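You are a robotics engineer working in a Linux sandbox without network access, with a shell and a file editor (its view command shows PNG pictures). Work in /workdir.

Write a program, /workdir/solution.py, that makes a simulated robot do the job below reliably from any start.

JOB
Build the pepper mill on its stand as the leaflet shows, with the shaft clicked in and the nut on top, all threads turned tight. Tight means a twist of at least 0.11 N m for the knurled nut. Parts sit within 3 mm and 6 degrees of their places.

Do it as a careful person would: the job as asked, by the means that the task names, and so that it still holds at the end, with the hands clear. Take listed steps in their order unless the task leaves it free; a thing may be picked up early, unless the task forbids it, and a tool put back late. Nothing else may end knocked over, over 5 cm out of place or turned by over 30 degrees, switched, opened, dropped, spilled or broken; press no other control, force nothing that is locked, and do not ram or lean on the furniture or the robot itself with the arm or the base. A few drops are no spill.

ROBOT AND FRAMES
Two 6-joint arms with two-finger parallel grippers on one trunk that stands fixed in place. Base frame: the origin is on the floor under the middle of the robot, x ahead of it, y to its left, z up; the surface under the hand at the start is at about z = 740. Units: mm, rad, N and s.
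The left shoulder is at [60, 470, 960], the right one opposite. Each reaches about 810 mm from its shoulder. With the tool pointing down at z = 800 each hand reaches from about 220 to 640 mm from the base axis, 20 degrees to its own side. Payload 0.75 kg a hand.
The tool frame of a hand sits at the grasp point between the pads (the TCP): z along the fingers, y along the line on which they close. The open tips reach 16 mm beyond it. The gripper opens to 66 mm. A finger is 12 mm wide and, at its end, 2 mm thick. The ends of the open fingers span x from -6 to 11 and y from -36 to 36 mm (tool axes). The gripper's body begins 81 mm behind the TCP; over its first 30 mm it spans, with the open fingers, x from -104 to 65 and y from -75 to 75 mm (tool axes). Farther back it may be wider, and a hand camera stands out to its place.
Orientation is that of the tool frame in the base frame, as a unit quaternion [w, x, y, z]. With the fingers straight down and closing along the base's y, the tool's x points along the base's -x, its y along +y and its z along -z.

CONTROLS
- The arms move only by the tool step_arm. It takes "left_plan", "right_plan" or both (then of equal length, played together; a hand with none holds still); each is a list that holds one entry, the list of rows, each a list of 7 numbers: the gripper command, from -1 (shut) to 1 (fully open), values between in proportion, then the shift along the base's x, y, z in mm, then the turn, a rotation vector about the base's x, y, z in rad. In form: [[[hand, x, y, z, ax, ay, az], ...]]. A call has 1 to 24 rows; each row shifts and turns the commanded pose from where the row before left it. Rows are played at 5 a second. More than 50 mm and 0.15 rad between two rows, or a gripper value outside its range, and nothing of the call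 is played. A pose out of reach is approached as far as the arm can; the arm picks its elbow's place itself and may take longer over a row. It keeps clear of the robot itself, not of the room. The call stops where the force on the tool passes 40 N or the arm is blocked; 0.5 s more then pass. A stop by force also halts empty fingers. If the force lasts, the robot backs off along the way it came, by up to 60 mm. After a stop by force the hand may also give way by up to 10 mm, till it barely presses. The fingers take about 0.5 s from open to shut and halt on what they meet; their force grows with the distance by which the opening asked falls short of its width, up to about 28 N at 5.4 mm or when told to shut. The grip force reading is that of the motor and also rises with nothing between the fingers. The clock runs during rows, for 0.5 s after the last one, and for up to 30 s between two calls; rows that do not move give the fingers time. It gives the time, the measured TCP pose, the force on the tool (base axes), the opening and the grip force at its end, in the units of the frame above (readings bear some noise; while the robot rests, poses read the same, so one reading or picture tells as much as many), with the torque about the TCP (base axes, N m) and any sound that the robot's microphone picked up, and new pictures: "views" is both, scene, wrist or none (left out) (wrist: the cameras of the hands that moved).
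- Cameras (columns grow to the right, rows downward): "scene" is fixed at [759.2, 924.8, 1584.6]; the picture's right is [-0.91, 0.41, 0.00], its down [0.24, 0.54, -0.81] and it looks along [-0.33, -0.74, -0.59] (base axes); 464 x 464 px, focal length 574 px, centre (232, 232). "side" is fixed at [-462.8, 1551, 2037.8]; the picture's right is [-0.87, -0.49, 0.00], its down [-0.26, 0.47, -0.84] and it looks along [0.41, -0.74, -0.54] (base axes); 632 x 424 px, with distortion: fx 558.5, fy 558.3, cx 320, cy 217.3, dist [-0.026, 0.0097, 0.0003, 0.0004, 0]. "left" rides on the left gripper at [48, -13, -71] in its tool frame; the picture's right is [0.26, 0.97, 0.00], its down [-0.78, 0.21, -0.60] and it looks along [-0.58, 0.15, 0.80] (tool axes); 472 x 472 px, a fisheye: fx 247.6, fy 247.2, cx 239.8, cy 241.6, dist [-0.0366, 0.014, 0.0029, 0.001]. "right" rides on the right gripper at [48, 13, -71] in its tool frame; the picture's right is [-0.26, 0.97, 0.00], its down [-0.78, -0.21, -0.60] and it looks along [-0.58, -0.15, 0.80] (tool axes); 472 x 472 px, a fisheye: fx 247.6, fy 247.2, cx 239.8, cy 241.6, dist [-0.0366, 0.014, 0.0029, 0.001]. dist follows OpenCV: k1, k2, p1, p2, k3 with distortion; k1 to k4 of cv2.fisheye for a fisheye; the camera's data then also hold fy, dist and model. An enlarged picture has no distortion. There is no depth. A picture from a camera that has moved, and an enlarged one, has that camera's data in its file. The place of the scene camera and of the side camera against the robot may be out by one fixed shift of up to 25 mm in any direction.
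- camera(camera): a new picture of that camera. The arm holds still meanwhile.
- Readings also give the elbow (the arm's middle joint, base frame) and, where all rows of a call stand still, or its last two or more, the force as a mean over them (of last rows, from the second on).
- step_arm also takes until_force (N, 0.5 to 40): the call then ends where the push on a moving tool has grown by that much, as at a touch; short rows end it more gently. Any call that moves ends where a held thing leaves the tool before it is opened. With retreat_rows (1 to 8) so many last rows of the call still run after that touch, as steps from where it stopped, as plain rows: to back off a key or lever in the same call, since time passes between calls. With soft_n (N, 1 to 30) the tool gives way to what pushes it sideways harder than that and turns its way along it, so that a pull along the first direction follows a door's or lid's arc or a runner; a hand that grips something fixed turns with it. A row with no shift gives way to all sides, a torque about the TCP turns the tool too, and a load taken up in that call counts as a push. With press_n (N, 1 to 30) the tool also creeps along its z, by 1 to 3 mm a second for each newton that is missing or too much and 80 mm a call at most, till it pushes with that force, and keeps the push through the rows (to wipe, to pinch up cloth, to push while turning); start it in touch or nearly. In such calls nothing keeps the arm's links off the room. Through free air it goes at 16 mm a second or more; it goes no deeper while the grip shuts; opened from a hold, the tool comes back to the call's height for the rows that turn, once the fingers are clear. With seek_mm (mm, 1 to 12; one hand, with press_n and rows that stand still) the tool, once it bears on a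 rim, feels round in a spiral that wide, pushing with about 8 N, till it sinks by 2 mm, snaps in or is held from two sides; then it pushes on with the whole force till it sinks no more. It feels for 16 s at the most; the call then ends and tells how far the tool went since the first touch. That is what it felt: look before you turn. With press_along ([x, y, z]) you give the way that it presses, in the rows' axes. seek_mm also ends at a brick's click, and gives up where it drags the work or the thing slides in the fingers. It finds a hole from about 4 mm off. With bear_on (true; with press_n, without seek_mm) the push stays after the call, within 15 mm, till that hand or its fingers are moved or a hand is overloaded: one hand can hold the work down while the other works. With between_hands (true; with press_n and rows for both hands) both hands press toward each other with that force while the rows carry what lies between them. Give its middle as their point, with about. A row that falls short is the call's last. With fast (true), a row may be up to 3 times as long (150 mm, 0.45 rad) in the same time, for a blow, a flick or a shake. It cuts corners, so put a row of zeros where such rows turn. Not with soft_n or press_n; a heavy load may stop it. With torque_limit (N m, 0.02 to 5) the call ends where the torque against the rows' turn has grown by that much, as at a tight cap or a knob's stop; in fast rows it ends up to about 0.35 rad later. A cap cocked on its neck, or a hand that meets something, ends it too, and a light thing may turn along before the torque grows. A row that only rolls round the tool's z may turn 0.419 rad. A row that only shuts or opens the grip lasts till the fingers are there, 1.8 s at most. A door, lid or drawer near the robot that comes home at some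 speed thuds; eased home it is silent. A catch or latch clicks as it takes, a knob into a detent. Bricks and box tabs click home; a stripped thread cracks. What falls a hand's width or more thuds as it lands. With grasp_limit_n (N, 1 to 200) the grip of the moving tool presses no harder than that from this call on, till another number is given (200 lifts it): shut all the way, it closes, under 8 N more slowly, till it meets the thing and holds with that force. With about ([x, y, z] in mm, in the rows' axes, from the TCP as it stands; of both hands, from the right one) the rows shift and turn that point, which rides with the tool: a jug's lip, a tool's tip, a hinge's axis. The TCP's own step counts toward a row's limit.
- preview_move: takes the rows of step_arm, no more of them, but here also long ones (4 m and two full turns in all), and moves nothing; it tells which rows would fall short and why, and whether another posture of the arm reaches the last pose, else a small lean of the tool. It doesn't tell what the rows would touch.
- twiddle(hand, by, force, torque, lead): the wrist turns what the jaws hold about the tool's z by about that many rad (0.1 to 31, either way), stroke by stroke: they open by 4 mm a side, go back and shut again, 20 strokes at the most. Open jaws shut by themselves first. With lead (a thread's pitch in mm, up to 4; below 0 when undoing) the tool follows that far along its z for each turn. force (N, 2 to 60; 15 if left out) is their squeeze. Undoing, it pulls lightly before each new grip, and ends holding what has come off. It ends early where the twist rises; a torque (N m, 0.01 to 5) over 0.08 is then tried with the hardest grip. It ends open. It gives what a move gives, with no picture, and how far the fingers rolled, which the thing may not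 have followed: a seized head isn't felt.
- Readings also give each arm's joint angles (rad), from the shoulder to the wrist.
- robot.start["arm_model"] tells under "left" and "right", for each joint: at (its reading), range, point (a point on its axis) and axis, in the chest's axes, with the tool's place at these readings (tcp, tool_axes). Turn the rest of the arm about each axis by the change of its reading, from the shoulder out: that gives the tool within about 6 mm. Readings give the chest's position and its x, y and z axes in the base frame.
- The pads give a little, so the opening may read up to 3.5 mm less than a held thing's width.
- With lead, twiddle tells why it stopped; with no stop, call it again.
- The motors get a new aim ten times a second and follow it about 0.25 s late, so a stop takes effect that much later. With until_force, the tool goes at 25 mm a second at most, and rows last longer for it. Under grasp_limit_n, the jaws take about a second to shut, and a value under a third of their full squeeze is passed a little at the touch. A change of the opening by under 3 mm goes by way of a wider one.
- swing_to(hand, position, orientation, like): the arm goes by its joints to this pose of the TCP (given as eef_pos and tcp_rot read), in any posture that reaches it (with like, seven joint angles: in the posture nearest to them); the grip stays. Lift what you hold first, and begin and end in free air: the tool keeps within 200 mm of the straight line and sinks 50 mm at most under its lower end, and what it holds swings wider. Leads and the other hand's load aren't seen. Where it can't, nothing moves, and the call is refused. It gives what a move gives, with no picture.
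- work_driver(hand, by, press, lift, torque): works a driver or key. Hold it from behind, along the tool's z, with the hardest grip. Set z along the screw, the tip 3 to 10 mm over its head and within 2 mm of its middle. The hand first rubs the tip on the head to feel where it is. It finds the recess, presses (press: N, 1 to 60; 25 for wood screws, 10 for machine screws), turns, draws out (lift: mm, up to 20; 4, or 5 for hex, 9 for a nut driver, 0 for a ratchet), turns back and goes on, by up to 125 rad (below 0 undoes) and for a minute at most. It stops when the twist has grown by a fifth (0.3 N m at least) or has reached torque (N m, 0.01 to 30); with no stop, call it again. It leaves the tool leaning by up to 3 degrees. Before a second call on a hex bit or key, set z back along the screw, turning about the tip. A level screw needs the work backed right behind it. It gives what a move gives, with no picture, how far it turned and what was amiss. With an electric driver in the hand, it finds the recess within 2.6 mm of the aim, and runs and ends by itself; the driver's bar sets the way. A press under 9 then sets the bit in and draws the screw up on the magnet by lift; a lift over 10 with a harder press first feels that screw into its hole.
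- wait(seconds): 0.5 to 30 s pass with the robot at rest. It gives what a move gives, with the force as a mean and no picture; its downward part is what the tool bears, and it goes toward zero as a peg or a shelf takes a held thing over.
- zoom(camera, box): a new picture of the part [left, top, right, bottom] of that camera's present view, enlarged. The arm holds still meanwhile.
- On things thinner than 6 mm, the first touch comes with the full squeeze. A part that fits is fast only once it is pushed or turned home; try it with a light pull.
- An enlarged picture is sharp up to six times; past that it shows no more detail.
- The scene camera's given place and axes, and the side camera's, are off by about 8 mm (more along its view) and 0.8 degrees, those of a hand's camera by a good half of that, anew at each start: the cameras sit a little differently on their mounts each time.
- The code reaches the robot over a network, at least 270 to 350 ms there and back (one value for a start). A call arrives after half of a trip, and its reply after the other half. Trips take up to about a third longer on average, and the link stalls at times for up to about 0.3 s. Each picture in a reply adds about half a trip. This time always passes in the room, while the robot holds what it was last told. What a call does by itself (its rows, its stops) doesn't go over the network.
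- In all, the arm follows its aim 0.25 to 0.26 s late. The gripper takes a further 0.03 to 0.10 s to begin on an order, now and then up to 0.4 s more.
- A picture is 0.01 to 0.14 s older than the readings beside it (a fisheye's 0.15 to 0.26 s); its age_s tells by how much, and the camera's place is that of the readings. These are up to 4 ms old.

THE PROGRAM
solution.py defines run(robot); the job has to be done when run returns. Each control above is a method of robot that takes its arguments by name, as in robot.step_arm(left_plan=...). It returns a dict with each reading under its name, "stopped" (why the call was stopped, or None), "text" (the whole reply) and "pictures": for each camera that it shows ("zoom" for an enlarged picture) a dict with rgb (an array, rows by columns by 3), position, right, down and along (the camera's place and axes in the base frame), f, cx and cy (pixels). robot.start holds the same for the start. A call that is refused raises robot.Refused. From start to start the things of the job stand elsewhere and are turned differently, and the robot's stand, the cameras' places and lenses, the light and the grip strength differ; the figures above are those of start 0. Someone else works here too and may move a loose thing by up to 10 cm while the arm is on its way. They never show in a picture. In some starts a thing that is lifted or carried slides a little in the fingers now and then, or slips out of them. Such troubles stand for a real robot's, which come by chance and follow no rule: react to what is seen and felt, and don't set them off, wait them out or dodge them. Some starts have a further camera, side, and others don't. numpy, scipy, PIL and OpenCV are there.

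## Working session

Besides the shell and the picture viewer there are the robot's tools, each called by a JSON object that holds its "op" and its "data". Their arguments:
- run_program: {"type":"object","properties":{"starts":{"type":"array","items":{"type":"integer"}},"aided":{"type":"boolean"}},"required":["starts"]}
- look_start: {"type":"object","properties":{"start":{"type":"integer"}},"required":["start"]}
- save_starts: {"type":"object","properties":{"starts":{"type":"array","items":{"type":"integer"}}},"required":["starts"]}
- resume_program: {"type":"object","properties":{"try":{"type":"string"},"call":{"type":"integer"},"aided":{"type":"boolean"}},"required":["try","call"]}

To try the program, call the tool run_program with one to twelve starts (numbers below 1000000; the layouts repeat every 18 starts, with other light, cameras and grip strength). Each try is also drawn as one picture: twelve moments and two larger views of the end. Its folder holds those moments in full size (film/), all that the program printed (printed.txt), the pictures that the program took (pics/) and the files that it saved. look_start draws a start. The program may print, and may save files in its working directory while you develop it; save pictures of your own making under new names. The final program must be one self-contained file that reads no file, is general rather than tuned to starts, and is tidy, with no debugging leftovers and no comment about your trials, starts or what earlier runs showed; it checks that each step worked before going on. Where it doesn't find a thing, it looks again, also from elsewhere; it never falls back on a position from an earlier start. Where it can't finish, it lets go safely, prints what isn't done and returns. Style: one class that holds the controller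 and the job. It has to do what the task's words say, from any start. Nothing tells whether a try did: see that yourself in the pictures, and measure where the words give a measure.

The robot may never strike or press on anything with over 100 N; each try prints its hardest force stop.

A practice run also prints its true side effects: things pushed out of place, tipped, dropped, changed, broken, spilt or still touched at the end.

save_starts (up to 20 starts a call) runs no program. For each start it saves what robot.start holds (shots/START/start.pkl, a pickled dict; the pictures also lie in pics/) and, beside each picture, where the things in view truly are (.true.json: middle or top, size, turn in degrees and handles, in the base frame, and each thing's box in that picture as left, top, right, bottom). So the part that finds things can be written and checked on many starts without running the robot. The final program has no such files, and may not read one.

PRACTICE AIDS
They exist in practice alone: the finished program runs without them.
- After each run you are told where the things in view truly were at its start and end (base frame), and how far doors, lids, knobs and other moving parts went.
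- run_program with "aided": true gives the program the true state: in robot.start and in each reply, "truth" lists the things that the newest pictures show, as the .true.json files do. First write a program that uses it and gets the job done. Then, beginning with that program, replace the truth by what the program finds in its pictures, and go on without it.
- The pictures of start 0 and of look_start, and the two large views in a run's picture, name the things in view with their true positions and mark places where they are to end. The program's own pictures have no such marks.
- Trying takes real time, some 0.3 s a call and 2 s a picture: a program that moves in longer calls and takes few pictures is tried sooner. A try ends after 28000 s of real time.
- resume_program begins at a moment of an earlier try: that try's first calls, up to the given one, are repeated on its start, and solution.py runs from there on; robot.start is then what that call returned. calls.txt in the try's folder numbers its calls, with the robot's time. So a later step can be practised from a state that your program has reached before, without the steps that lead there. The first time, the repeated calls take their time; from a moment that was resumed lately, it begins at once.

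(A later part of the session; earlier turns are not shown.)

```bash
cd /workdir; cat src/m_ctl.py
```

```text
# ------------------------------------------------------------------ the controller and the job

SAFE_HEIGHT = 1040.0
PARK = np.array([-0.04, -0.38, 1.82, 0.0, 1.7, -0.04])
TOUR = np.array([
    [-0.61, -0.14, 1.78, 0.68, 1.46, 1.59], [0.25, -0.04, 1.92, 0.82, 0.53, 2.11],
    [0.49, 0.27, 1.35, 0.52, 1.12, 2.16], [0.83, 0.31, 1.28, 0.47, 1.23, 2.12],
    [0.29, 0.16, 1.27, 0.87, 1.68, 1.66], [0.81, -0.02, 1.43, -0.11, 1.34, 0.26],
    [0.92, 0.23, 1.23, 0.08, 1.61, -0.88], [1.08, 0.38, 1.23, -0.75, 1.8, -1.29],
    [0.56, 0.19, 1.35, -0.34, 1.65, -1.44], [0.18, -0.23, 1.76, -0.2, 1.73, -1.03],
    [0.18, -0.06, 1.52, 0.04, 1.6, -0.48]])


class PepperMill:
    """Drives both arms, looks for the parts and builds the mill."""

    def __init__(self, robot):
        self.robot = robot
        self.reading = robot.start
        self.errors = {h: np.zeros(len(ERROR_SPREAD)) for h in HANDS}
        self.aim = {h: self.read_tool(h) for h in HANDS}
        self.drift = {h: np.zeros((2, 6)) for h in HANDS}
        self.grip = {h: 1.0 for h in HANDS}
        self.lens = {h: robot.start["pictures"][h] for h in HANDS}
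        self.mount = {h: inverse(self.read_tool(h)) @ camera_frame(self.lens[h]) for h in HANDS}
        self.wood = {}
        self.ground = None
        self.table_level = TABLE
        self.sightings = []
        self.places = {}
        self.built = []
        self.held = None
        self.tried = []
        self.last_hand = "left"
        self.clicked = False

    # -------------------------------------------------------------- readings

    def call(self, control, **arguments):
        try:
            reply = getattr(self.robot, control)(**arguments)
        except self.robot.Refused as reason:
            raise RuntimeError("%s was refused: %s" % (control, reason)) from reason
        if "left_eef_pos" in reply:
            self.reading = reply
        for sound in re.findall(r"\b(snap|pop)\b", reply["text"]):
            self.clicked = sound == "snap"
        return reply

    def joints(self, hand):
        return np.delete(self.reading[hand + "_joint angles"], 2)

    def read_tool(self, hand):
        turn = Rotation.from_quat(np.roll(self.reading[hand + "_tcp_rot"], -1))
        return pose(self.reading[hand + "_eef_pos"], turn.as_rotvec())

    def opening(self, hand):
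        return self.reading[hand + "_opening"]

    def tool_at(self, hand, q):
        """Where the fingers truly are when the joints read q."""
        return forward(hand, true_joints(hand, q, self.errors[hand]))

    def tool(self, hand):
        q = self.joints(hand)
        return self.tool_at(hand, q) @ inverse(forward(hand, q)) @ self.read_tool(hand)

    def joints_for(self, hand, tool, flip=None):
        """The joint readings at which the fingers truly are at these poses."""
        flip = flip or (1 if self.joints(hand)[4] > 0 else -1)
        true = solve_joints(hand, tool, flip)
        return 2 * true - true_joints(hand, true, self.errors[hand])

    # -------------------------------------------------------------- moving

    def play(self, hand, aims, **options):
        """Commands these poses, one a row. Gives why the arm stopped short, if it did."""
        rows = []
        for aim in aims:
            step = gap(self.aim[hand], aim)
            count = int(max(np.linalg.norm(step[:3]) / 48, np.linalg.norm(step[3:]) / 0.145)) + 1
            rows += [[self.grip[hand], *(step / count).tolist()]] * count
            self.aim[hand] = aim
        for first in range(0, len(rows), 24):
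            reply = self.call("step_arm", **{hand + "_plan": [rows[first:first + 24]]}, **options)
            if reply["stopped"] or "out of reach" in reply["text"]:
                self.steady(hand)
                return reply["stopped"] or "out of reach"
        return None

    def command_joints(self, hand, q):
        aim = forward(hand, q)
        reply = self.call("swing_to", hand=hand, position=aim[:3, 3].tolist(),
                          orientation=np.roll(Rotation.from_matrix(aim[:3, :3]).as_quat(), 1).tolist(),
                          like=np.insert(q, 2, 0).tolist())
        self.aim[hand] = aim
        return reply["stopped"]

    def steady(self, hand):
        """After a stop the robot keeps an aim of its own: commands the pose that holds the arm where it is."""
        q = self.joints(hand) - dead_band(hand, self.joints(hand))[0]
        self.aim[hand] = forward(hand, q)
        with contextlib.suppress(RuntimeError):
            self.command_joints(hand, q)

    def follow(self, hand, tools, free=True):
        """Leads the fingers through these poses, making up for each joint's sag and friction."""
        here = self.joints_for(hand, self.tool(hand))
        path = self.joints_for(hand, np.asarray(tools))
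        if not np.isfinite(path).all():
            raise RuntimeError("a pose is out of reach")
        read = solve_joints(hand, self.read_tool(hand), np.sign(here[4]))
        path = read + wrap(np.vstack([here, path]) - here)
        way = np.clip(np.diff(path, axis=0) / 0.0008, -1, 1)
        way = np.vstack([way[:1], way])
        middle, half = dead_band(hand, path)
        drift = self.drift[hand]
        command = path - middle + way * half - (drift[0] * (1 - way) + drift[1] * (1 + way)) / 2
        stopped = self.play(hand, forward(hand, command[0 if len(tools) > 1 else 1:]))
        if free and not stopped:
            miss = wrap(self.joints_for(hand, self.tool(hand)) - here - (path[-1] - read))
            drift += 0.6 * np.clip(miss, -0.015, 0.015) * np.maximum([-way[-1], way[-1]], 0)
        return stopped

    def line(self, hand, goal, stride=14.0, free=True):
        start = self.tool(hand)
        step = gap(start, goal)
        count = int(max(np.linalg.norm(step[:3]), 150 * np.linalg.norm(step[3:])) / stride) + 1
        return self.follow(hand, between(start, goal, count), free)

    def settle(self, hand, goal, within=0.8, point=(0, 0, 0), tries=7):
        """Closes in on the goal till the point (in the tool's frame) is within so many mm."""
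        for _ in range(tries):
            tool = self.tool(hand)
            miss = (apply(goal, point) - apply(tool, point)) * [1, 1, 0.6]
            if np.linalg.norm(miss) < within and np.linalg.norm(gap(tool, goal)[3:]) < 0.012:
                return True
            if self.line(hand, goal):
                break
        return False

    def swing(self, hand, q):
        """Goes straight by the joints to these readings."""
        start = self.joints(hand)
        count = int(np.abs((q - start) * [1.6, 1.6, 1.2, 0.8, 0.8, 0.8]).max()) + 1
        for leg in np.linspace(start, q, count + 1)[1:]:
            middle, half = dead_band(hand, leg)
            leg = leg - middle + half * np.clip((q - start) / 0.03, -1, 1)
            try:
                stopped = self.command_joints(hand, leg)
            except RuntimeError:
                stopped = self.play(hand, forward(hand, np.linspace(self.joints(hand), leg, 13)[1:]))
            if stopped:
                self.steady(hand)
                return stopped
        self.drift[hand] *= 0.5
        return None

    def set_jaws(self, hand, opening, **options):
        self.grip[hand] = float(np.clip(2 * opening / MAX_OPENING - 1, -1, 1))
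        self.play(hand, [self.aim[hand]] * 2, **options)
        return self.opening(hand)

    # -------------------------------------------------------------- looking

    def register(self, view):
        """Gives a view the true place of its camera and of its hand."""
        hand, q = view["hand"], view["q"]
        view["frame"] = true_camera(view, self.errors[hand])
        view["tool"] = view["frame"] @ inverse(self.eye(hand))
        view["wood"] = self.wood.get(hand)
        return view

    def eye(self, hand):
        """The camera's pose in the frame of the fingers."""
        return nudged(self.mount[hand], self.errors[hand][11:])

    def look(self, hand, points=None, margin=0.0):
        """A picture from this hand; enlarged to these points and so many mm round them, if given."""
        if points is None:
            view = dict(self.call("camera", camera=hand)["pictures"][hand])
        else:
            lens = dict(self.lens[hand], frame=self.tool(hand) @ self.eye(hand))
            points = np.reshape(points, (-1, 3))
            around = (points[:, None] + margin * np.vstack([np.eye(3), -np.eye(3)])).reshape(-1, 3)
            pixels = project(lens, around)
            size = lens["rgb"].shape[0]
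            half = np.clip(np.ptp(pixels, axis=0).max() / 2, 36, 150)
            middle = np.clip((pixels.min(0) + pixels.max(0)) / 2, half, size - half)
            box = [int(round(v)) for v in (*(middle - half), *(middle + half))]
            view = dict(self.call("zoom", camera=hand, box=box)["pictures"]["zoom"])
        view.update(hand=hand, q=self.joints(hand), read=camera_frame(view), opening=self.opening(hand))
        return self.register(view)

    def free_hands(self):
        return [OTHER[self.held.hand]] if self.held else HANDS

    def outlines(self, names):
        return [(SCREEN if name == "shaft" else SHAPES[name], self.places[name]) for name in names]

    def look_down(self, spot, margin):
        """An enlarged picture of the table round the spot, from a safe height."""
        target = np.array([spot[0], spot[1], TABLE + 10])
        rim = target + revolved(margin, 0, RING[::8])
        options = []
        for hand in self.free_hands():
            inward = unit((shoulder_of(hand) - target) * [1, 1, 0])
            for heading, lean, back in itertools.product(RING[::4], (8, 20, 32), (0, 60, 120, 180, 240)):
                tool = hand_turn(heading, lean)
                tool[:3, 3] = target + back * inward - apply(tool, self.eye(hand)[:3, 3])
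                tool[2, 3] = SAFE_HEIGHT
                q = self.joints_for(hand, tool, 1)
                if within_range(q) and q[4] > 0.4:
                    view = dict(self.lens[hand], tool=tool, frame=tool @ self.eye(hand), opening=self.opening(hand))
                    travel = np.abs(q - self.joints(hand)).sum()
                    options.append((back / 40 + 0.3 * travel - 20 * in_sight(view, rim).mean(), hand, q))
        if not options:
            raise RuntimeError("no view of the table at %.0f, %.0f" % tuple(spot[:2]))
        _, hand, q = min(options, key=lambda option: option[0])
        self.park(OTHER[hand])
        self.go(hand, q)
        return dict(self.look(hand, rim), blockers=self.outlines(self.built))

    def go(self, hand, q):
        """Goes to a posture high above the table."""
        if self.ground:
            self.travel(hand, self.tool_at(hand, q))
        elif self.swing(hand, q):
            raise RuntimeError("the arm was stopped on its way")

    def park(self, hand):
        if np.abs(self.joints(hand) - PARK).max() > 0.1:
            self.go(hand, PARK)

    def calibrate(self):
        """Finds both arms' joint errors from pictures of the table taken in many postures."""
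        views = []
        for hand in HANDS:
            self.play(hand, [shift(z=max(0, SAFE_HEIGHT + 20 - self.aim[hand][2, 3])) @ self.aim[hand]])
            self.park(hand)
        for hand in HANDS:
            for q in TOUR:
                self.swing(hand, q)
                views.append(self.look(hand))
            self.park(hand)
        for view in views:
            view["free"] = free_pixels(view)
        self.errors = adjust_arms(views, feature_tracks(views))[0]
        for hand in HANDS:
            self.wood[hand] = np.median([table_tone(self.register(v)) for v in views if v["hand"] == hand], axis=0)
        return [self.register(view) for view in views]
```

```bash
cd /workdir; cat src/n_plan.py src/o_pick.py
```

```text
    # -------------------------------------------------------------- planning

    def clearance(self, hand, q, spheres, ignored=()):
        """How far the arm keeps from all things in each posture, in units of its doubt."""
        _, fore, wrist, tool = links(hand, true_joints(hand, q, self.errors[hand]))
        share = np.linspace(0, 1, 6)[:, None]
        points = np.concatenate([apply(tool, spheres[:, :3]),
                                 fore[:, None, :3, 3] * share + wrist[:, None, :3, 3] * (1 - share)], 1)
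        radius, doubt = np.vstack([spheres[:, 3:], [[40, 4]] * len(share)]).T
        body = (from_body(apply(forward(hand, q), spheres[:, :3])) - 1.35 * spheres[:, 3]).min(1) / 4
        return np.minimum(((self.distance(points, ignored) - radius) / doubt).min(1), body)

    def distance(self, points, ignored=(), boards=True):
        """How far each point lies from the nearest thing, up to 90 mm."""
        flat = points.reshape(-1, 3)
        nearest = np.minimum(flat[:, 2] - self.ground.levels[cell_of(flat)] - (self.table_level - TABLE), 90)
        x, y, z = flat.T.copy()
        obstacles = [(board, self.table_level - TABLE) for board in self.ground.boards[0 if boards else 2:]]
        obstacles += [(obstacle, 0) for name, frame in self.places.items() if name not in ignored
                      for obstacle in part_obstacles(name, frame)]
        for obstacle, rise in obstacles:
            low, high = obstacle.low - 90, obstacle.high + 90
            close = np.flatnonzero((z < high[2]) & (y > low[1]) & (y < high[1]) & (x > low[0]) & (x < high[0]))
            nearest[close] = np.minimum(nearest[close], distance_to(obstacle, flat[close] - rise * UP))
        return nearest.reshape(points.shape[:-1])

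    def costs(self, hand, path, opening, ignored=()):
        """How awkward or tight each of many ways is; the first axis of path runs along the ways."""
        q = self.joints_for(hand, np.array(path), 1)
        cost = posture_cost(q).max(0) + np.nan_to_num(np.abs(np.diff(q, axis=0)) ** 2).sum((0, -1))
        spheres, room = hand_spheres(opening), np.full(cost.shape, 30.0)
        for postures in q[np.argsort([tools[..., 2, 3].mean() for tools in path])]:
            free = (cost < 20) & (room > 0.5)
            if free.any():
                room[free] = np.minimum(room[free], self.clearance(hand, postures[free], spheres, ignored))
        return np.where((cost < 20) & (room > 0.5), cost + 6 / np.maximum(room, 0.5), np.inf)

    def put_costs(self, hand, name, tools, rise):
        """The same for lowering a part by rise to these poses of the hand and leaving it there."""
        path = [tools @ shift(z=-45)] + [shift(z=z) @ tools for z in (0, rise / 2, rise)]
        return self.costs(hand, path, GRIPS[name][0] + 8, [name])

    def grips_for(self, name, targets, rise, final):
        """All grips on a part, and for each hand what it costs to set it down so at the best of the targets."""
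        way_costs, ways = (np.array(column) for column in zip(*grips_on(name, final)))
        grips = spin(2, RING[::16 if name == "shaft" else 2])[:, None] @ ways
        tools = targets[:, None, None] @ (grips if final and name in KEYED else grips[:1])
        return grips, {hand: np.broadcast_to(way_costs + self.put_costs(hand, name, tools, rise).min(0), grips.shape[:2])
                       for hand in HANDS}

    def plan_pick(self, name, source, grips, put_costs, on_mill=False):
        """The best way to take a part from this pose: its cost, the hand, the part's pose and the grip on it."""
        if name == "shaft" and lean_of(source) > 60:
            source = source @ spin(2, np.arctan2(source[2, 1], source[2, 0]))
        sources = [source] + [source @ shift(z=SHAPES[name].height) @ spin(0, np.pi)] * (name == "spring")
        plans = []
        for hand, frame in itertools.product(HANDS, sources):
            total = put_costs[hand].copy()
            usable = np.isfinite(total)
            if usable.any():
                path = [backed_off(frame @ grips[usable], distance, on_mill or name == "shaft") for distance in (0, 25, HOVER)]
                total[usable] += self.costs(hand, path, opening_for(name), [name])
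                for tool in self.tried:
                    total[usable] += 4 * (np.abs((path[0] - tool) * [20, 20, 20, 1]).max((1, 2)) < 5)
            best = np.unravel_index(total.argmin(), total.shape)
            plans.append(SimpleNamespace(cost=total[best], hand=hand, frame=frame, grip=grips[best], on_mill=on_mill))
        return min(plans, key=lambda plan: plan.cost)

    def free_spots(self, name, source):
        """Level places on the table or a board that are clear of all things, the handiest first."""
        inner = cv2.erode(self.ground.table.astype(np.uint8), disc(SHAPES[name].radius + 40)) > 0
        spots = CELLS[::12, ::12][inner[::12, ::12]]
        rims = spots[:, None] + revolved(SHAPES[name].radius + 14, 0, RING[::4])
        on_board = np.min([distance_to(board, rims) for board in self.ground.boards[:2]], axis=0) < 0
        spots[:, 2] = self.table_level + BOARD * on_board[:, 0]
        above = spots[:, None] + revolved(np.array([[0], [22], [45]]) + SHAPES[name].radius / 2, 11, RING[::4]).reshape(-1, 3)
        room = self.distance(above, [name], False).min(1)
        spots = spots[(on_board.all(1) | ~on_board.any(1)) & (room > 10) & (self.ground.levels[cell_of(spots)] == TABLE)]
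        handy = np.r_[400, self.places["stand"][1, 3] / 2]
        return sorted(spots, key=lambda s: np.linalg.norm(s[:2] - handy) + 0.4 * np.linalg.norm(s[:2] - source[:2, 3]))

    def plan_relay(self, name, source, onward):
        """A place to move the part to, upright or else lying, from which a grip for the onward move is open.

        Gives the plan for taking it and the poses in which it may be set down.
        """
        shape, spots = SHAPES[name], self.free_spots(name, source)[:40]
        flat = spin(1, np.radians(96.5 if name == "shaft" else 90))
        upright = [(np.eye(4), RING[::2], spots, 5)] * int(lean_of(source) < 140)
        lying = [(spin(2, bearing) @ flat, RING[::32], spots[::4], 2) for bearing in RING[::4]]
        for attitudes in (upright, lying):
            options = []
            for turn, spins, places, wanted in attitudes:
                for spot in places:
                    rest = shift(*(spot - [*middle_of(shape, turn)[:2], lowest(shape, turn)])) @ turn
                    if self.distance(apply(rest, [0, 0, shape.height]) + 30 * UP, [name]) < 15:
                        continue
                    plan = self.plan_pick(name, source, *self.grips_for(name, rest @ spin(2, spins), 40, False))
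                    if np.isfinite(plan.cost):
                        cost = self.plan_pick(name, rest, *onward).cost
                        options.append((plan.cost + min(cost, 100), plan, rest @ spin(2, RING[::2])))
                        wanted -= np.isfinite(cost)
                    if wanted == 0:
                        break
            if options:
                return min(options, key=lambda option: option[0])[1:]
            if name == "shaft":
                onward = self.grips_for(name, shift(*spots[0]) @ spin(2, RING[::2]), 40, False)
        raise RuntimeError("no grip on the %s is within reach" % name)

    def travel(self, hand, goal):
        """Takes the hand to the goal through free air, no higher than it has to go."""
        spheres, ignored = hand_spheres(self.opening(hand)), []
        if self.held and self.held.hand == hand:
            spheres, ignored = np.vstack([spheres, part_spheres(self.held.name, self.held.frame)]), [self.held.name]
        ends = np.array([self.tool(hand), goal])
        first, last = self.joints(hand), self.joints_for(hand, goal, 1)
        if not within_range(last, 0.03):
            raise RuntimeError("a pose is out of reach")
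        stops = [[], []]
        for options, end in zip(stops, ends):
            inward = unit((shoulder_of(hand) - end[:3, 3]) * [1, 1, 0])
            for rise, back in itertools.product((40, 90, 150, 220, 290), (0, 70, 140)):
                q = self.joints_for(hand, shift(*(rise * UP + back * inward)) @ end, 1)
                if within_range(q) and end[2, 3] + rise < SAFE_HEIGHT + 110:
                    options.append((rise + back, [q]))
            options.append((0, []))
        routes = sorted(((a + b + 60 * len(up + down), [first] + up + down + [last])
                         for (a, up), (b, down) in itertools.product(*stops)), key=lambda route: route[0])
        at_ends = np.minimum(0.75 * self.clearance(hand, np.array([first, last]), spheres, ignored), 8)
        known = {}

        def margin(a, b):
            if (id(a), id(b)) not in known:
                path = np.linspace(a, b, int(np.abs(a - b).max() / 0.03) + 4)
                places = forward(hand, path)[:, :3, 3]
                away = [np.linalg.norm(places - end, axis=1) for end in forward(hand, [first, last])[:, :3, 3]]
                needed = np.minimum(np.minimum(at_ends[0] + away[0] / 15, at_ends[1] + away[1] / 15), 8)
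                known[id(a), id(b)] = (self.clearance(hand, path, spheres, ignored) - needed).min()
            return known[id(a), id(b)]

        route = next((r for _, r in routes if all(margin(a, b) > 0 for a, b in itertools.pairwise(r))), None)
        route = route or max((r for _, r in routes), key=lambda r: min(margin(*leg) for leg in itertools.pairwise(r)))
        for q in route[1:]:
            if self.swing(hand, q):
                raise RuntimeError("the arm was stopped on its way")

    # -------------------------------------------------------------- finding a part

    def look_around(self):
        rows = [[(x, y) for x in (355, 585)[::(-1) ** n]] for n, y in enumerate(range(575, -576, -230))]
        return [self.look_down(spot, 150) for row in rows for spot in row]

    def survey(self):
        """Calibrates the arms, maps the table and notes where the parts lie."""
        tour = self.calibrate()
        for _ in range(3):
            views = self.look_around()
            ground = table_map(tour + views)
            self.sightings = identify(SEARCH_ORDER, list(likely_spots(views, ground)) + ground.middles, tour + views, [])
            if "stand" in share_out(self.sightings):
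                self.places["stand"] = share_out(self.sightings)["stand"].frame
                ground.levels = ground_levels(ground, self.places["stand"])
                self.ground = ground
                self.share()
                return
        raise RuntimeError("the stand is nowhere to be seen")

    def rise_at(self, name, spot):
        """How much higher than on a board a part lies at this spot, which may be on the stand."""
        x, y, _ = np.abs(apply(inverse(self.places["stand"]), spot))
        return (STAND - BOARD) * (name != "stand" and x < 69 and y < 54)

    def share(self):
        """Gives each loose part the place of its best sighting; tilt and height count only from near by."""
        best = share_out(self.sightings)
        if "stand" in best:
            self.move_mill(best["stand"].frame @ inverse(self.places["stand"]))
        for name in SEATS.keys() - set(self.built):
            self.places.pop(name, None)
            if name in best:
                frame, spot = best[name].frame, middle_of(SHAPES[name], best[name].frame)
                rough = shift(*spot[:2], TABLE + BOARD / 2 + self.rise_at(name, spot))
                self.places[name] = rough if best[name].score < MEASURED and name != "shaft" else frame

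    def note(self, name, frame):
        """Takes it as sure that the part is at this pose, or (None) that it is at none of the places seen."""
        self.sightings = [sighting for sighting in self.sightings if sighting.name != name]
        if frame is not None and name == "stand":
            self.move_mill(frame @ inverse(self.places["stand"]))
        elif frame is not None:
            self.sightings.insert(0, SimpleNamespace(name=name, frame=frame, score=MEASURED))
        self.share()

    def viewpoints(self, hand, point, distance):
        """Poses of the hand from which its camera sees the point: (cost, pose, direction to the camera)."""
        eye = self.eye(hand)
        ways = [(hand_turn(heading, lean), eye[:3, :3] @ [0, -np.sin(off), np.cos(off)])
                for heading in RING[::4] for lean in (0, 20, 42) for off in (0, 0.45)]
        tools = np.array([shift(*(point - apply(turn, eye[:3, 3] + distance * ray))) @ turn for turn, ray in ways])
        costs = self.costs(hand, [tools], MAX_OPENING)
        travel = np.abs(self.joints_for(hand, tools, 1) - self.joints(hand)).sum(1)
        return costs + 0.3 * np.nan_to_num(travel), tools, unit((tools @ eye)[:, :3, 3] - point)

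    def close_views(self, point, margin, preferred, blockers):
        """Two enlarged pictures of a place, a slanting one and one from another side, as far as a hand gets there."""
        views, first = [], None
        for _ in range(2):
            options = []
            for hand, distance in itertools.product([views[0]["hand"]] if views else self.free_hands(), (170, 220, 300)):
                costs, tools, towards = self.viewpoints(hand, point, distance)
                if first is None:
                    costs += 12 * np.abs(towards[:, 2] - 0.72) - 8 * (hand == preferred)
                else:
                    costs += 20 * np.abs(np.arccos(np.clip(towards @ first, -1, 1)) - 0.75) ** 2
                    costs += 10 * np.maximum(0.72 - towards[:, 2], 0)
                for k in np.argsort(costs)[:12]:
                    sight = point + towards[k] * np.arange(45, distance - 30, 6)[:, None]
                    blocked = 12 * (self.distance(sight) < 8).any()
                    options.append((costs[k] + distance / 40 + blocked, hand, tools[k], towards[k]))
            cost, hand, tool, first = min(options, key=lambda option: option[0])
            if not np.isfinite(cost):
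                break
            self.park(OTHER[hand])
            self.travel(hand, tool)
            if self.grip[hand] < 1:
                self.set_jaws(hand, MAX_OPENING)
            views.append(dict(self.look(hand, point, margin), blockers=self.outlines(blockers)))
        return views

    def inspect(self, name, preferred):
        """Measures a loose part from near by. Gives whether it is there."""
        shape, frame = SHAPES[name], self.places[name]
        spot = middle_of(shape, frame)
        rise = self.rise_at(name, spot)
        views = self.close_views(spot, shape.radius + 25 * (name != "stand"), preferred, self.built)
        if not views:
            return False
        frame = measure(name, frame, views, rise)
        score = match(name, frame, views, True)
        self.seen("inspect", name, frame, views, score, evidence(shape, frame, views))  # dev
        if score < LEAST_MATCH.get(name, 0.3):
            return False
        if name == "spring" and lean_of(frame) > 45:
            frame = shift(z=self.table_level - TABLE - 2.5 * at_rest(shape, frame, rise)) @ frame
        self.note(name, frame)
        self.table_level = TABLE + 2.5 * at_rest(shape, frame, rise)
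        return True

    def look_for(self, name, spots, views, wrong, claim):
        """Adds sightings of a part away from the wrong spots; claim weighs them against those of other parts."""
        spots = [spot + self.rise_at(name, spot) * UP for spot in spots
                 if all(np.linalg.norm((spot - other)[:2]) > 14 for other in wrong)]
        known = len(self.sightings)
        self.sightings = identify([name], spots, views, self.sightings)
        for sighting in self.sightings[known:]:
            sighting.score *= claim
        self.share()
        self.say("sightings", name, [(s.frame[:2, 3].round().tolist(), round(float(s.score), 2)) for s in sorted(self.sightings, key=lambda s: -s.score) if s.name == name][:6])  # dev

    def find(self, name, preferred=None):
        """Measures a loose part; where it is not at its last place, searches ever more widely."""
        last, wrong = middle_of(SHAPES[name], self.places[name]) if name in self.places else None, []
        for stage in ("known", "nearby", "everywhere", "again")[2 * (last is None):]:
            if stage != "known":
                views = self.look_around() if stage != "nearby" else [
                    self.look_down(spot, 140) for spot in last + revolved(50, 0, RING[4::22])]
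                spots = (last + ball(135, 0, 27) if name == "stand"
                         else list(likely_spots(views, self.ground)) + self.ground.middles)
                self.look_for(name, spots, views, *(([], 1.5) if stage == "again" else (wrong, 1)))
            for _ in range(1 if stage == "known" else 4):
                best = share_out(self.sightings).get(name)
                if stage != "known" and (best is None or best.score < (0.45 if stage == "nearby" else 0.25)):
                    break
                if self.inspect(name, preferred):
                    return
                tried = SimpleNamespace(name=name, frame=self.places[name])
                wrong += [middle_of(SHAPES[name], tried.frame)] * (stage != "known")
                self.sightings = [s for s in self.sightings if s.name != name or not clash(s, tried)]
                self.share()
        raise RuntimeError("the %s is nowhere to be found" % name)

    # -------------------------------------------------------------- taking a part and setting it down

    def held_pose(self):
        return self.tool(self.held.hand) @ self.held.frame

    def tool_for(self, frame):
        """The pose of the hand that puts the held part at this pose."""
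        return frame @ inverse(self.held.frame)

    def hold_at(self, frame, within):
        return self.settle(self.held.hand, self.tool_for(frame), within, self.held.frame[:3, 3])

    def gripping(self):
        """Whether the fingers press on something as wide as the held part."""
        hand, width = self.held.hand, GRIPS[self.held.name][0]
        return max(width - 6, 2) < self.opening(hand) < width + 2.2 and self.reading[hand + "_grip_force"] > 3

    def check_grip(self):
        if not self.gripping():
            raise RuntimeError("the %s is not in the fingers" % self.held.name)

    def grasp(self, name, plan):
        """Closes the fingers on a part in the planned grip, after a last look at it."""
        hand, shape, frame = plan.hand, SHAPES[name], plan.frame
        tall = plan.on_mill or name == "shaft"
        clear = 24 if tall else shape.height * abs(frame[2, 2]) + 2 * shape.radius * np.hypot(*frame[2, :2])
        self.tried.append(frame @ plan.grip)
        self.park(OTHER[hand])
        self.travel(hand, backed_off(frame @ plan.grip, HOVER, tall))
        self.set_jaws(hand, opening_for(name))
        self.line(hand, backed_off(frame @ plan.grip, clear + 4, tall))
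        view = self.look(hand, middle_of(shape, frame), shape.radius + 12)
        if name == "spring" and lean_of(frame) > 45:
            score, frame = lying_coil([frame], [view], ball(4, 0, 0.5))
        else:
            score, frame = refit(shape, [frame], [view], near(frame, (3, 3, 0.8), 0.005), 6, 1, 0.001)
        self.seen("grasp", name, frame, [view], score, gap(plan.frame, frame))  # dev
        if score < 0.4 * GOOD_SCORES[name][1]:
            raise RuntimeError("the %s is no longer there" % name)
        tool = frame @ plan.grip
        self.line(hand, backed_off(tool, max(clear - 6, 8), tall), 7)
        self.line(hand, backed_off(tool, 2, tall), 7)
        self.settle(hand, tool, 1.0, tries=4)
        self.where(hand, "at grip", tool)  # dev
        if np.linalg.norm(gap(tool, self.tool(hand))[:3]) > 5:
            raise RuntimeError("the fingers cannot get round the " + name)
        self.set_jaws(hand, 0)
        self.where(hand, "shut", tool)  # dev
        grip = plan.grip.copy()
        grip[:3, 3] += grip[:3, [0, 2]] @ (inverse(tool) @ self.tool(hand))[[0, 2], 3]
        self.held = SimpleNamespace(hand=hand, name=name, frame=inverse(grip), source=frame)
        self.check_grip()

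    def pick(self, name, plan):
        self.grasp(name, plan)
        self.line(plan.hand, shift(z=35) @ self.tool(plan.hand))
        self.check_grip()
        self.see_held()
        self.note(name, None)

    def see_held(self):
        """Measures how the part lies in the fingers, between which it may slide, swivel and roll."""
        hand, name = self.held.hand, self.held.name
        shape, good = SHAPES[name], GOOD_SCORES[name][1]
        view = self.look(hand, middle_of(shape, self.held_pose()), shape.radius + 10)
        pads, before = view["tool"] @ shift(*PAD_MIDDLE), view["tool"] @ self.held.frame

        def within(*slack):
            return lambda frame: gap(np.eye(4), inverse(pads) @ frame @ inverse(before) @ pads) / slack

        roll = 0.004 if name in ("shaft", "spring") else 0.012
        score, frame = refit(shape, [before], [view], within(2, 1, 2, roll, 0.01 if name == "spring" else 0.04, roll), 4, 3)
        self.seen("in hand", name, frame, [view], score, within(1, 1, 1, 1, 1, 1)(frame))  # dev
        if score < 0.95 * good and name != "spring":
            frames = [pads @ spin(1, angle) @ inverse(pads) @ before for angle in np.arange(-5, 6) / 10]
            if name != "shaft":
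                frames, roll = frames + tipped(shape, before, (8, 16)), 0.12
            other = refit(shape, [before] + frames, [view], within(6, 2, 6, roll, 0.2, roll), 8, 7)
            self.seen("in hand loose", name, other[1], [view], other[0], within(1, 1, 1, 1, 1, 1)(other[1]))  # dev
            if other[0] > 1.12 * score:
                score, frame = other
        if score > 0.4 * good:
            self.held.frame = inverse(view["tool"]) @ frame
        elif name != "spring":
            raise RuntimeError("the %s is not seen in the fingers" % name)

    def best_target(self, targets, rise):
        costs = self.put_costs(self.held.hand, self.held.name, self.tool_for(targets), rise)
        if not np.isfinite(costs.min()):
            raise RuntimeError("the %s cannot be set down in this grip" % self.held.name)
        return costs.argmin()

    def let_go(self):
        """Takes the strain off, opens the fingers a little and draws them back."""
        hand, name = self.held.hand, self.held.name
        self.line(hand, self.tool(hand), free=False)
        self.places[name], self.held, self.last_hand = self.held_pose(), None, hand
        self.set_jaws(hand, max(self.opening(hand), GRIPS[name][0]) + 10)
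        self.line(hand, self.tool(hand) @ shift(z=-45), 9)

    def set_down(self, targets):
        """Leaves the held part on the table in the handiest of these poses."""
        hand, name = self.held.hand, self.held.name
        self.travel(hand, self.tool_for(shift(z=35) @ targets[self.best_target(targets, 40)]))
        self.check_grip()
        self.see_held()
        rest = targets[self.best_target(targets, 40)]
        self.line(hand, self.tool_for(shift(z=9) @ rest), 8)
        self.hold_at(shift(z=6) @ rest, 1.5)
        self.line(hand, self.tool_for(shift(z=-3.5) @ rest), 2, False)
        self.report("set down", rest)  # dev
        self.let_go()
        self.note(name, rest)

    def fetch(self, name):
        """Takes a part in a grip that brings it to its seat; where none is open, moves it elsewhere first."""
        for _ in range(4):
            onward = self.grips_for(name, self.seats(name), self.rise(name) + 10, True)
            if not any(np.isfinite(costs).any() for costs in onward[1].values()):
                raise RuntimeError("the seat of the %s is out of reach" % name)
            guess = name in self.places and self.plan_pick(name, self.places[name], *onward)
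            self.find(name, guess.hand if guess and np.isfinite(guess.cost) else None)
            if self.on_mill(self.places[name]):
                raise RuntimeError("the %s lies on the mill" % name)
            plan = self.plan_pick(name, self.places[name], *onward)
            self.say("plan", name, "%.1f" % plan.cost, plan.hand, plan.grip[:3, 3], "lean %.0f" % (180 - lean_of(plan.grip)), plan.grip[2, 0] > 0)  # dev
            if np.isfinite(plan.cost) and (name != "shaft" or lean_of(plan.frame) < 60):
                self.pick(name, plan)
                return
            plan, targets = self.plan_relay(name, self.places[name], onward)
            self.say("relay", "%.1f" % plan.cost, plan.hand, plan.grip[:3, 3], "lean %.0f" % (180 - lean_of(plan.grip)), targets[0][:3, 2:].T.tolist())  # dev
            self.pick(name, plan)
            self.set_down(targets)
        raise RuntimeError("no grip brings the %s to its seat" % name)
```

```bash
cd /workdir; cat src/p_put.py src/q_job.py
```

```text
    # -------------------------------------------------------------- putting a part in its place

    def shaft_seat(self):
        return self.places["shaft"] if self.built else self.places["stand"] @ shift(z=SEATS["shaft"])

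    def seats(self, name):
        """The poses in which the part sits in its place, one for each way it may be turned."""
        return self.shaft_seat() @ shift(z=SEATS[name] * (name != "shaft")) @ spin(2, RING[::16 if name in KEYED else 2])

    @staticmethod
    def rise(name):
        """How high over its seat a part is just clear of the stand or of the shaft's tip."""
        return 22 - SEATS[name] if name == "shaft" else SHAPES["shaft"].height - SEATS[name]

    def nearest_seat(self, name, frame):
        return max(self.seats(name), key=lambda seat: (seat[:3, :3] * frame[:3, :3]).sum())

    def on_mill(self, frame):
        """Whether a part at this pose is on the shaft, or the shaft in the stand."""
        if frame is None:
            return False
        x, y, z = (frame - self.shaft_seat())[:3, 3]
        return np.hypot(x, y) < 20 and z < (SHAPES["shaft"].height + 2 if self.built else 12)

    def move_mill(self, change):
        for name in ["stand"] + self.built:
            self.places[name] = change @ self.places[name]

    def blockers(self, held):
        """What hides the mill: the held part at this pose, and the head."""
        shape = SCREEN if self.held.name == "shaft" else SHAPES[self.held.name]
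        return [(shape, held)] + [(SHAPES["head"], self.places[name]) for name in self.built if name == "head"]

    def lookouts(self, hover, points):
        """Two poses of the hand near the hover, well apart, from which the held part hides none of the points."""
        hand, name = self.held.hand, self.held.name
        offsets = sorted(ball(110, 0, 7), key=np.linalg.norm)
        frames = np.array([shift(*offset) @ hover for offset in offsets if np.linalg.norm(offset) > SHAPES[name].radius])
        tools, found = self.tool_for(frames), []
        usable = self.costs(hand, [tools], self.opening(hand)) < 16
        for frame, tool in zip(frames[usable], tools[usable]):
            view = dict(self.lens[hand], tool=tool, frame=tool @ self.eye(hand), opening=self.opening(hand),
                        blockers=self.blockers(frame)[:1])
            if in_sight(view, points).all():
                found.append(tool)
                if np.linalg.norm(gap(found[0], tool)) > 50:
                    break
        if not found:
            raise RuntimeError("no view past the " + name)
        return max(found, key=lambda tool: np.linalg.norm(gap(found[0], tool))), found[0]

    def sight(self, hover):
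        """Looks past the held part at the shaft's tip, or the stand's hole, and corrects where the mill stands.

        Gives whether it was there.
        """
        hand, views = self.held.hand, []
        base, shape, radius, least = ("shaft", TIP, 7, 0.125) if self.built else ("stand", HOLE, 13, 0.11)
        before = self.places[base]
        rim = apply(before, revolved(np.array([[radius], [radius / 2]]), shape.height, RING[::4]).reshape(-1, 3))
        for tool in self.lookouts(hover, rim):
            if views:
                self.line(hand, tool)
            else:
                self.travel(hand, tool)
            self.check_grip()
            views.append(self.look(hand, rim, 9))
            views[-1]["blockers"] = self.blockers(views[-1]["tool"] @ self.held.frame)
        for across in (6, 11):
            prior = near(before, np.array([3, 3, 2]) * across / 6, np.array([0.0005, 0.0005, 0.01]))
            score, frame = refit(shape, [before], views, prior, across, across / 2)
            self.seen("sight", shape, frame, views, score, gap(before, frame))  # dev
            if score > least:
                self.move_mill(frame @ inverse(before))
                self.see_held()
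                return True
        return False

    def over(self, seat):
        """How high the held part is above this pose."""
        return self.held_pose()[2, 3] - seat[2, 3]

    def stir(self, goal, radius, twist):
        """Leads the part round the goal on a spiral that widens and closes again."""
        share = np.linspace(0, 1, 23)
        spiral = revolved(radius * np.minimum(1.6 * np.sin(np.pi * share), 1), 0, 5 * np.pi * share)
        poses = [shift(*spot) @ goal @ spin(2, twist * np.sin(2 * np.pi * k)) for spot, k in zip(spiral, share)]
        self.follow(self.held.hand, self.tool_for(np.array(poses)), False)

    def lower(self, seat, height, stride, below=0.0, radii=(2, 3.5, 5)):
        """Lowers the part to this height over its seat, aiming so far below; where it catches, works it round."""
        for radius in (0,) + radii:
            if radius:
                light = max(self.over(seat) - 4.5, height - below)
                self.stir(shift(z=light) @ seat, radius, 0.08 * (self.held.name in KEYED))
                self.report("stirred", seat)  # dev
            if not radius or self.over(seat) > height - below + 1:
                self.line(self.held.hand, self.tool_for(shift(z=height - below) @ seat), stride, False)
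                self.report("lower %.0f" % height, seat)  # dev
            self.check_grip()
            if self.over(seat) < height + (1.5 if below else 2.8):
                return True
        return self.over(seat) < height + 3

    def press(self, seat):
        """Pushes the held part down on its seat, harder each time, till the shaft has clicked in."""
        for depth in (5, 10, 15):
            if not self.clicked:
                self.line(self.held.hand, self.tool_for(shift(z=-depth) @ seat), 2, False)
                self.report("press", seat)  # dev
        return self.clicked

    def bring_home(self, seat):
        """Takes a part that is on the shaft, or the shaft that is over the stand, down to its seat."""
        name = self.held.name
        if name == "shaft":
            return self.lower(seat, 3.5, 2) and self.press(seat)
        if name == "nut":
            return self.lower(seat, THREAD_START, 2, 2.5)
        if name in BORES:
            done = self.lower(seat, 10, 8) and self.lower(seat, 0, 2, 4)
        else:
            rim = {"ring": 14, "foot": 14}.get(name, 5)
            self.lower(seat, rim + 9, 10, radii=())
            self.hold_at(shift(z=rim + 4) @ seat, 0.7)
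            self.lower(seat, rim - 5, 2, radii=(2, 3.5))
            done = self.lower(seat, 0, 2, 4)
        if done and name != "spring":
            self.press(seat)
        return done

    def thread(self):
        """Brings the held part to its place; where it catches, lifts it and takes aim anew."""
        hand, name = self.held.hand, self.held.name
        rise = self.rise(name)
        for _ in range(4):
            way = self.best_target(self.seats(name), rise + 10)
            if not self.sight(shift(z=rise + (20 if name == "shaft" else 10)) @ self.seats(name)[way]):
                self.find("stand")
                self.park(OTHER[hand])
                continue
            seat = self.seats(name)[self.best_target(self.seats(name), rise + 10) if name in KEYED else way]
            self.line(hand, self.tool_for(shift(z=rise + 8) @ seat), 8)
            self.hold_at(shift(z=rise + 3) @ seat, 0.6 if name in (*BORES, "shaft", "nut") else 1.5)
            self.report("above", seat)  # dev
            stages = [rise - BORES[name] - depth for depth in (7, 22)] if name in BORES else []
            if all(self.lower(seat, height, 2) for height in stages if height > 0) and self.bring_home(seat):
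                return
            self.line(hand, self.tool_for(shift(z=rise + 10) @ seat), 6, False)
            self.check_grip()
        raise RuntimeError("the %s does not go home" % name)

    def reseat(self, name):
        """Takes hold of a part that sits badly on the mill and brings it home, or else puts it on anew."""
        grips = self.grips_for(name, self.seats(name), 20, True)
        plan = self.plan_pick(name, self.places[name], *grips, True)
        if not np.isfinite(plan.cost):
            raise RuntimeError("no grip on the %s is within reach" % name)
        self.grasp(name, plan)
        seat = self.nearest_seat(name, self.held_pose())
        if name not in (*BORES, "shaft") or not self.bring_home(seat):
            self.line(plan.hand, shift(z=self.rise(name) + 14 - self.over(seat)) @ self.tool(plan.hand), 6, False)
            self.check_grip()
            self.see_held()
            self.thread()

    def check_seat(self, name):
        """Measures a part that was left on the mill. Gives whether it sits right."""
        if name == "shaft" and self.clicked:
            return True
        shape, left = WINDOW_TOP if name == "window" else SHAPES[name], self.places[name]
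        seat = shift(z=THREAD_START * (name == "nut")) @ self.nearest_seat(name, left)
        for guess, margin in [(seat, 14), (seat, 26)] + [(left, 26)] * int(left[2, 3] > seat[2, 3] + 10):
            views = self.close_views(middle_of(shape, guess), shape.radius + margin, self.last_hand, self.built[1:][-2:])
            if not views:
                raise RuntimeError("no close view of the mill")
            score, frame = pose_on_mill(name, shape, guess, views)
            self.seen("seat", name, frame, views, score, gap(seat, frame))  # dev
            if score > (0.58 if margin < 20 else 0.4) * GOOD_SCORES[name][1] and likeness(name, shape, frame, views) > 0.05:
                self.places[name] = frame
                x, y, z = gap(seat, frame)[:3]
                level = lean_of(frame) < (10 if name in ("spring", "ring") else 4.5)
                return name != "shaft" and np.hypot(x, y) < 5.5 and z < 3 and level
        self.note(name, shift(y=-60 * SIDE[self.last_hand], z=TABLE - seat[2, 3]) @ seat)
        return False

    # -------------------------------------------------------------- turning the nut

    def plan_stroke(self):
        """The hand that turns the nut farthest in one stroke, and its grips on the nut along that stroke."""
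        seat, strokes = self.seats("nut")[0], []
        for hand, lean in itertools.product(HANDS, (0, -12, -24, -34, -42, -46)):
            grips = spin(2, -NUT_STEP * np.arange(96)) @ nut_grip(lean)
            smooth = np.abs(np.diff(self.joints_for(hand, seat @ grips, 1), axis=0)).max(1) < 0.36
            costs = self.costs(hand, [seat @ grips, seat @ shift(z=NUT_HOVER) @ grips], NUT_OPENING, ["nut"])[:-1]
            for limit, worth in ((9, 1), (15, 0.6)):
                for run, in ndimage.find_objects(ndimage.label(smooth & (costs < limit))[0]):
                    strokes.append((worth * min(len(grips[run]), 40) - 0.1 * costs[run].mean(), hand, grips[run][:41]))
        worth, hand, grips = max(strokes, key=lambda stroke: stroke[0], default=(0, None, None))
        if worth < 2:
            raise RuntimeError("no hand can turn the nut")
        return hand, grips

    def see_nut(self, hand, grips):
        """Goes back along the stroke above the nut and measures it and the head. Gives the gap between them."""
        seat, head, views = self.seats("nut")[0], self.places["head"], []
        tools = seat @ shift(z=NUT_HOVER) @ grips[::-1]
        self.travel(hand, tools[0])
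        self.set_jaws(hand, NUT_OPENING)
        for leg in [tools[:1]] + np.array_split(tools[1:], 2):
            self.follow(hand, leg)
            views.append(self.look(hand, apply(seat, [0, 0, -5]), 36))
        score, nut = refit(SHAPES["nut"], [seat @ shift(z=2)], views, near(seat @ shift(z=2), 5, 0.005), 9, 6)
        self.seen("nut", "nut", nut, views, score, gap(seat, nut))  # dev
        if score < 0.4 * GOOD_SCORES["nut"][1]:
            raise RuntimeError("the nut is not on the shaft")
        head, views = shift(*(nut - seat)[:2, 3]) @ head, [dict(view, blockers=[(SHAPES["nut"], nut)]) for view in views]
        score, head = refit(SHAPES["head"], [head], views, near(head, (0.7, 0.7, 4), 0.003), 1, 5)
        self.seen("head", "head", head, views, score, gap(self.places["head"], head))  # dev
        self.move_mill(shift(*(nut - seat)[:2, 3], (head - self.places["head"])[2, 3]))
        return max(nut[2, 3] - self.seats("nut")[0][2, 3], 0)

    def twists(self, hand, tools):
        """Leads the fingers along a stroke, a stretch at a time, and yields the twist read after each."""
        for stretch in np.array_split(tools[1:], (len(tools) + 2) // 4):
            if self.follow(hand, stretch, False):
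                raise RuntimeError("the hand was stopped as it turned the nut")
            yield self.reading[hand + "_torque"][2]

    def screw(self, hand, grips, height):
        """Turns the nut down from this height, stroke by stroke. Gives whether it was felt to get tight.

        The joints' friction shows in the twist, so each reading is set against those of the strokes before.
        """
        seat, turns = self.seats("nut")[0], np.arange(len(grips)) * NUT_STEP / (2 * np.pi)
        tools = seat @ shift(z=NUT_HOVER) @ grips
        usual, strain = [list(self.twists(hand, tools))], 0.0
        for done in np.arange(0, height / THREAD_PITCH + 2.5, turns[-1]):
            way_back = tools[-2::-1]
            tools = np.array([seat @ shift(z=max(height - THREAD_PITCH * (done + turn), 0)) @ grip
                              for turn, grip in zip(turns, grips)])
            self.follow(hand, way_back)
            self.line(hand, tools[0], 7)
            self.settle(hand, tools[0], 1.0)
            self.where(hand, "nut grip", tools[0])  # dev
            if abs(self.set_jaws(hand, 0) - GRIPS["nut"][0]) > 4:
                raise RuntimeError("the nut is not between the fingers")
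            expected = np.median(usual, axis=0)
            usual.append([])
            for twist, free in zip(self.twists(hand, shift(z=-2) @ tools), expected):
                usual[-1].append(twist)
                strain = max(strain + twist - free - 0.045, 0)
                if strain > 0.28:
                    break
            self.say("stroke %.1f" % done, np.round(usual[-1] - expected[:len(usual[-1])], 2), "strain %.2f" % strain, self.nut_state(hand))  # dev
            self.set_jaws(hand, NUT_OPENING)
            if strain > 0.28:
                return True
        return False

    def tighten(self):
        """Screws the nut down on the head till it is tight."""
        hand, grips = self.plan_stroke()
        self.say("stroke plan", hand, len(grips), 180 - lean_of(grips[0]))  # dev
        self.park(OTHER[hand])
        height = self.see_nut(hand, grips)
        for attempt in range(3):
            felt = self.screw(hand, grips, height)
            self.line(hand, shift(z=NUT_HOVER) @ self.tool(hand), 7)
            height = self.see_nut(hand, grips)
            self.checkpoint("screwed%d" % attempt)  # dev
            if height < 2 and (felt or attempt):
                return hand, grips[len(grips) // 2]
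        raise RuntimeError("the nut does not get tight")

    def press_mill(self, hand, grip):
        """Presses on top of the nut with the shut fingertips, so that the shaft is clicked in at the end."""
        top = self.seats("nut")[0] @ shift(z=SHAPES["nut"].height - NUT_BITE) @ grip
        self.travel(hand, shift(z=14) @ top)
        self.set_jaws(hand, 0)
        for _ in range(4):
            self.settle(hand, shift(z=4) @ top, tries=3)
            for depth in (3, 6, 9, 12, 15):
                self.line(hand, shift(z=-depth) @ top, 2, False)
                self.say("press", depth, self.clicked, self.nut_state(hand))  # dev
                if self.clicked and depth > 3:
                    break
            self.line(hand, shift(z=12) @ top, 3, False)
            if self.clicked:
                return
        raise RuntimeError("the shaft is not clicked in")

    # -------------------------------------------------------------- the job

    def recover(self):
        """After a step has gone wrong: sets down what is still held and gets the fingers clear."""
        if self.held is None:
            return
        self.call("wait", seconds=0.5)
        hand, name, frame = self.held.hand, self.held.name, self.held_pose()
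        if self.gripping() and not self.on_mill(frame) and frame[2, 3] > TABLE + STAND:
            with contextlib.suppress(RuntimeError, StopIteration):
                rests = (shift(*spot) @ spin(2, RING[::2]) for spot in self.free_spots(name, frame)[:40])
                self.set_down(next(targets for targets in rests
                                   if np.isfinite(self.put_costs(hand, name, self.tool_for(targets), 40).min())))
                return
            with contextlib.suppress(RuntimeError):
                self.check_grip()
                self.travel(hand, self.tool_for(shift(z=35) @ self.held.source))
                self.line(hand, self.tool_for(self.held.source), 4, False)
            frame = self.held_pose()
        self.let_go()
        if np.linalg.norm((frame - self.shaft_seat())[:2, 3]) < 30:
            self.places[name] = frame if self.on_mill(frame) else self.nearest_seat(name, frame)
        else:
            self.note(name, shift(z=TABLE - lowest(SHAPES[name], frame)) @ frame)

    def build_in(self, name):
        """Puts one part in its place and checks that it sits there."""
        troubles, self.tried = ["it does not sit right"], []
        for _ in range(12):
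            try:
                self.recover()
                if self.on_mill(self.places.get(name)) and self.check_seat(name):
                    seat = self.nearest_seat(name, self.places[name])
                    self.note(name, None)
                    self.places[name] = seat
                    self.built.append(name)
                    self.checkpoint("put_" + name)  # dev
                    return
                if self.on_mill(self.places.get(name)):
                    self.reseat(name)
                else:
                    self.fetch(name)
                    self.checkpoint("held_" + name)  # dev
                    self.thread()
                self.let_go()
            except RuntimeError as trouble:
                troubles.append(str(trouble))
                self.say("TROUBLE", trouble)  # dev
                if troubles.count(troubles[-1]) > (1 if "nowhere" in troubles[-1] else 4):
                    break
        raise RuntimeError("the %s is not in its place (%s)" % (name, troubles[-1]))

    def fasten(self):
        """Turns the nut tight and presses the mill home; a nut that has come off is put on again."""
        for attempts_left in (3, 2, 1, 0):
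            self.build_in("nut")
            try:
                return self.press_mill(*self.tighten())
            except RuntimeError as trouble:
                self.say("TROUBLE", trouble)  # dev
                if not attempts_left:
                    raise
            self.stand_clear()
            self.built.remove("nut")

    def stand_clear(self):
        """Lets go of all things and parks both arms."""
        self.recover()
        for hand in HANDS:
            if self.grip[hand] < 0:
                self.set_jaws(hand, NUT_OPENING)
            self.park(hand)

    def prepare(self):
        """Finds the stand and makes sure of the parts that were seen only faintly."""
        self.survey()
        self.checkpoint("ready")  # dev
        self.find("stand")
        for name in SEATS:
            sighting = share_out(self.sightings).get(name)
            if sighting is None or sighting.score < 0.7:
                with contextlib.suppress(RuntimeError):
                    self.find(name)

    def build(self):
        """Does the whole job, or says what is left undone."""
        try:
            self.prepare()
            for name in list(SEATS)[:-1]:
                self.build_in(name)
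            self.fasten()
            print("The mill is built, its nut is tight and its shaft is clicked in.")
        except (RuntimeError, ValueError) as trouble:
            self.say(traceback.format_exc())  # dev
            missing = [name for name in SEATS if name not in self.built]
            print("Not done: %s. Still to put on: %s. The nut may not be tight." % (trouble, ", ".join(missing) or "nothing"))
        with contextlib.suppress(RuntimeError, ValueError):
            self.stand_clear()
```

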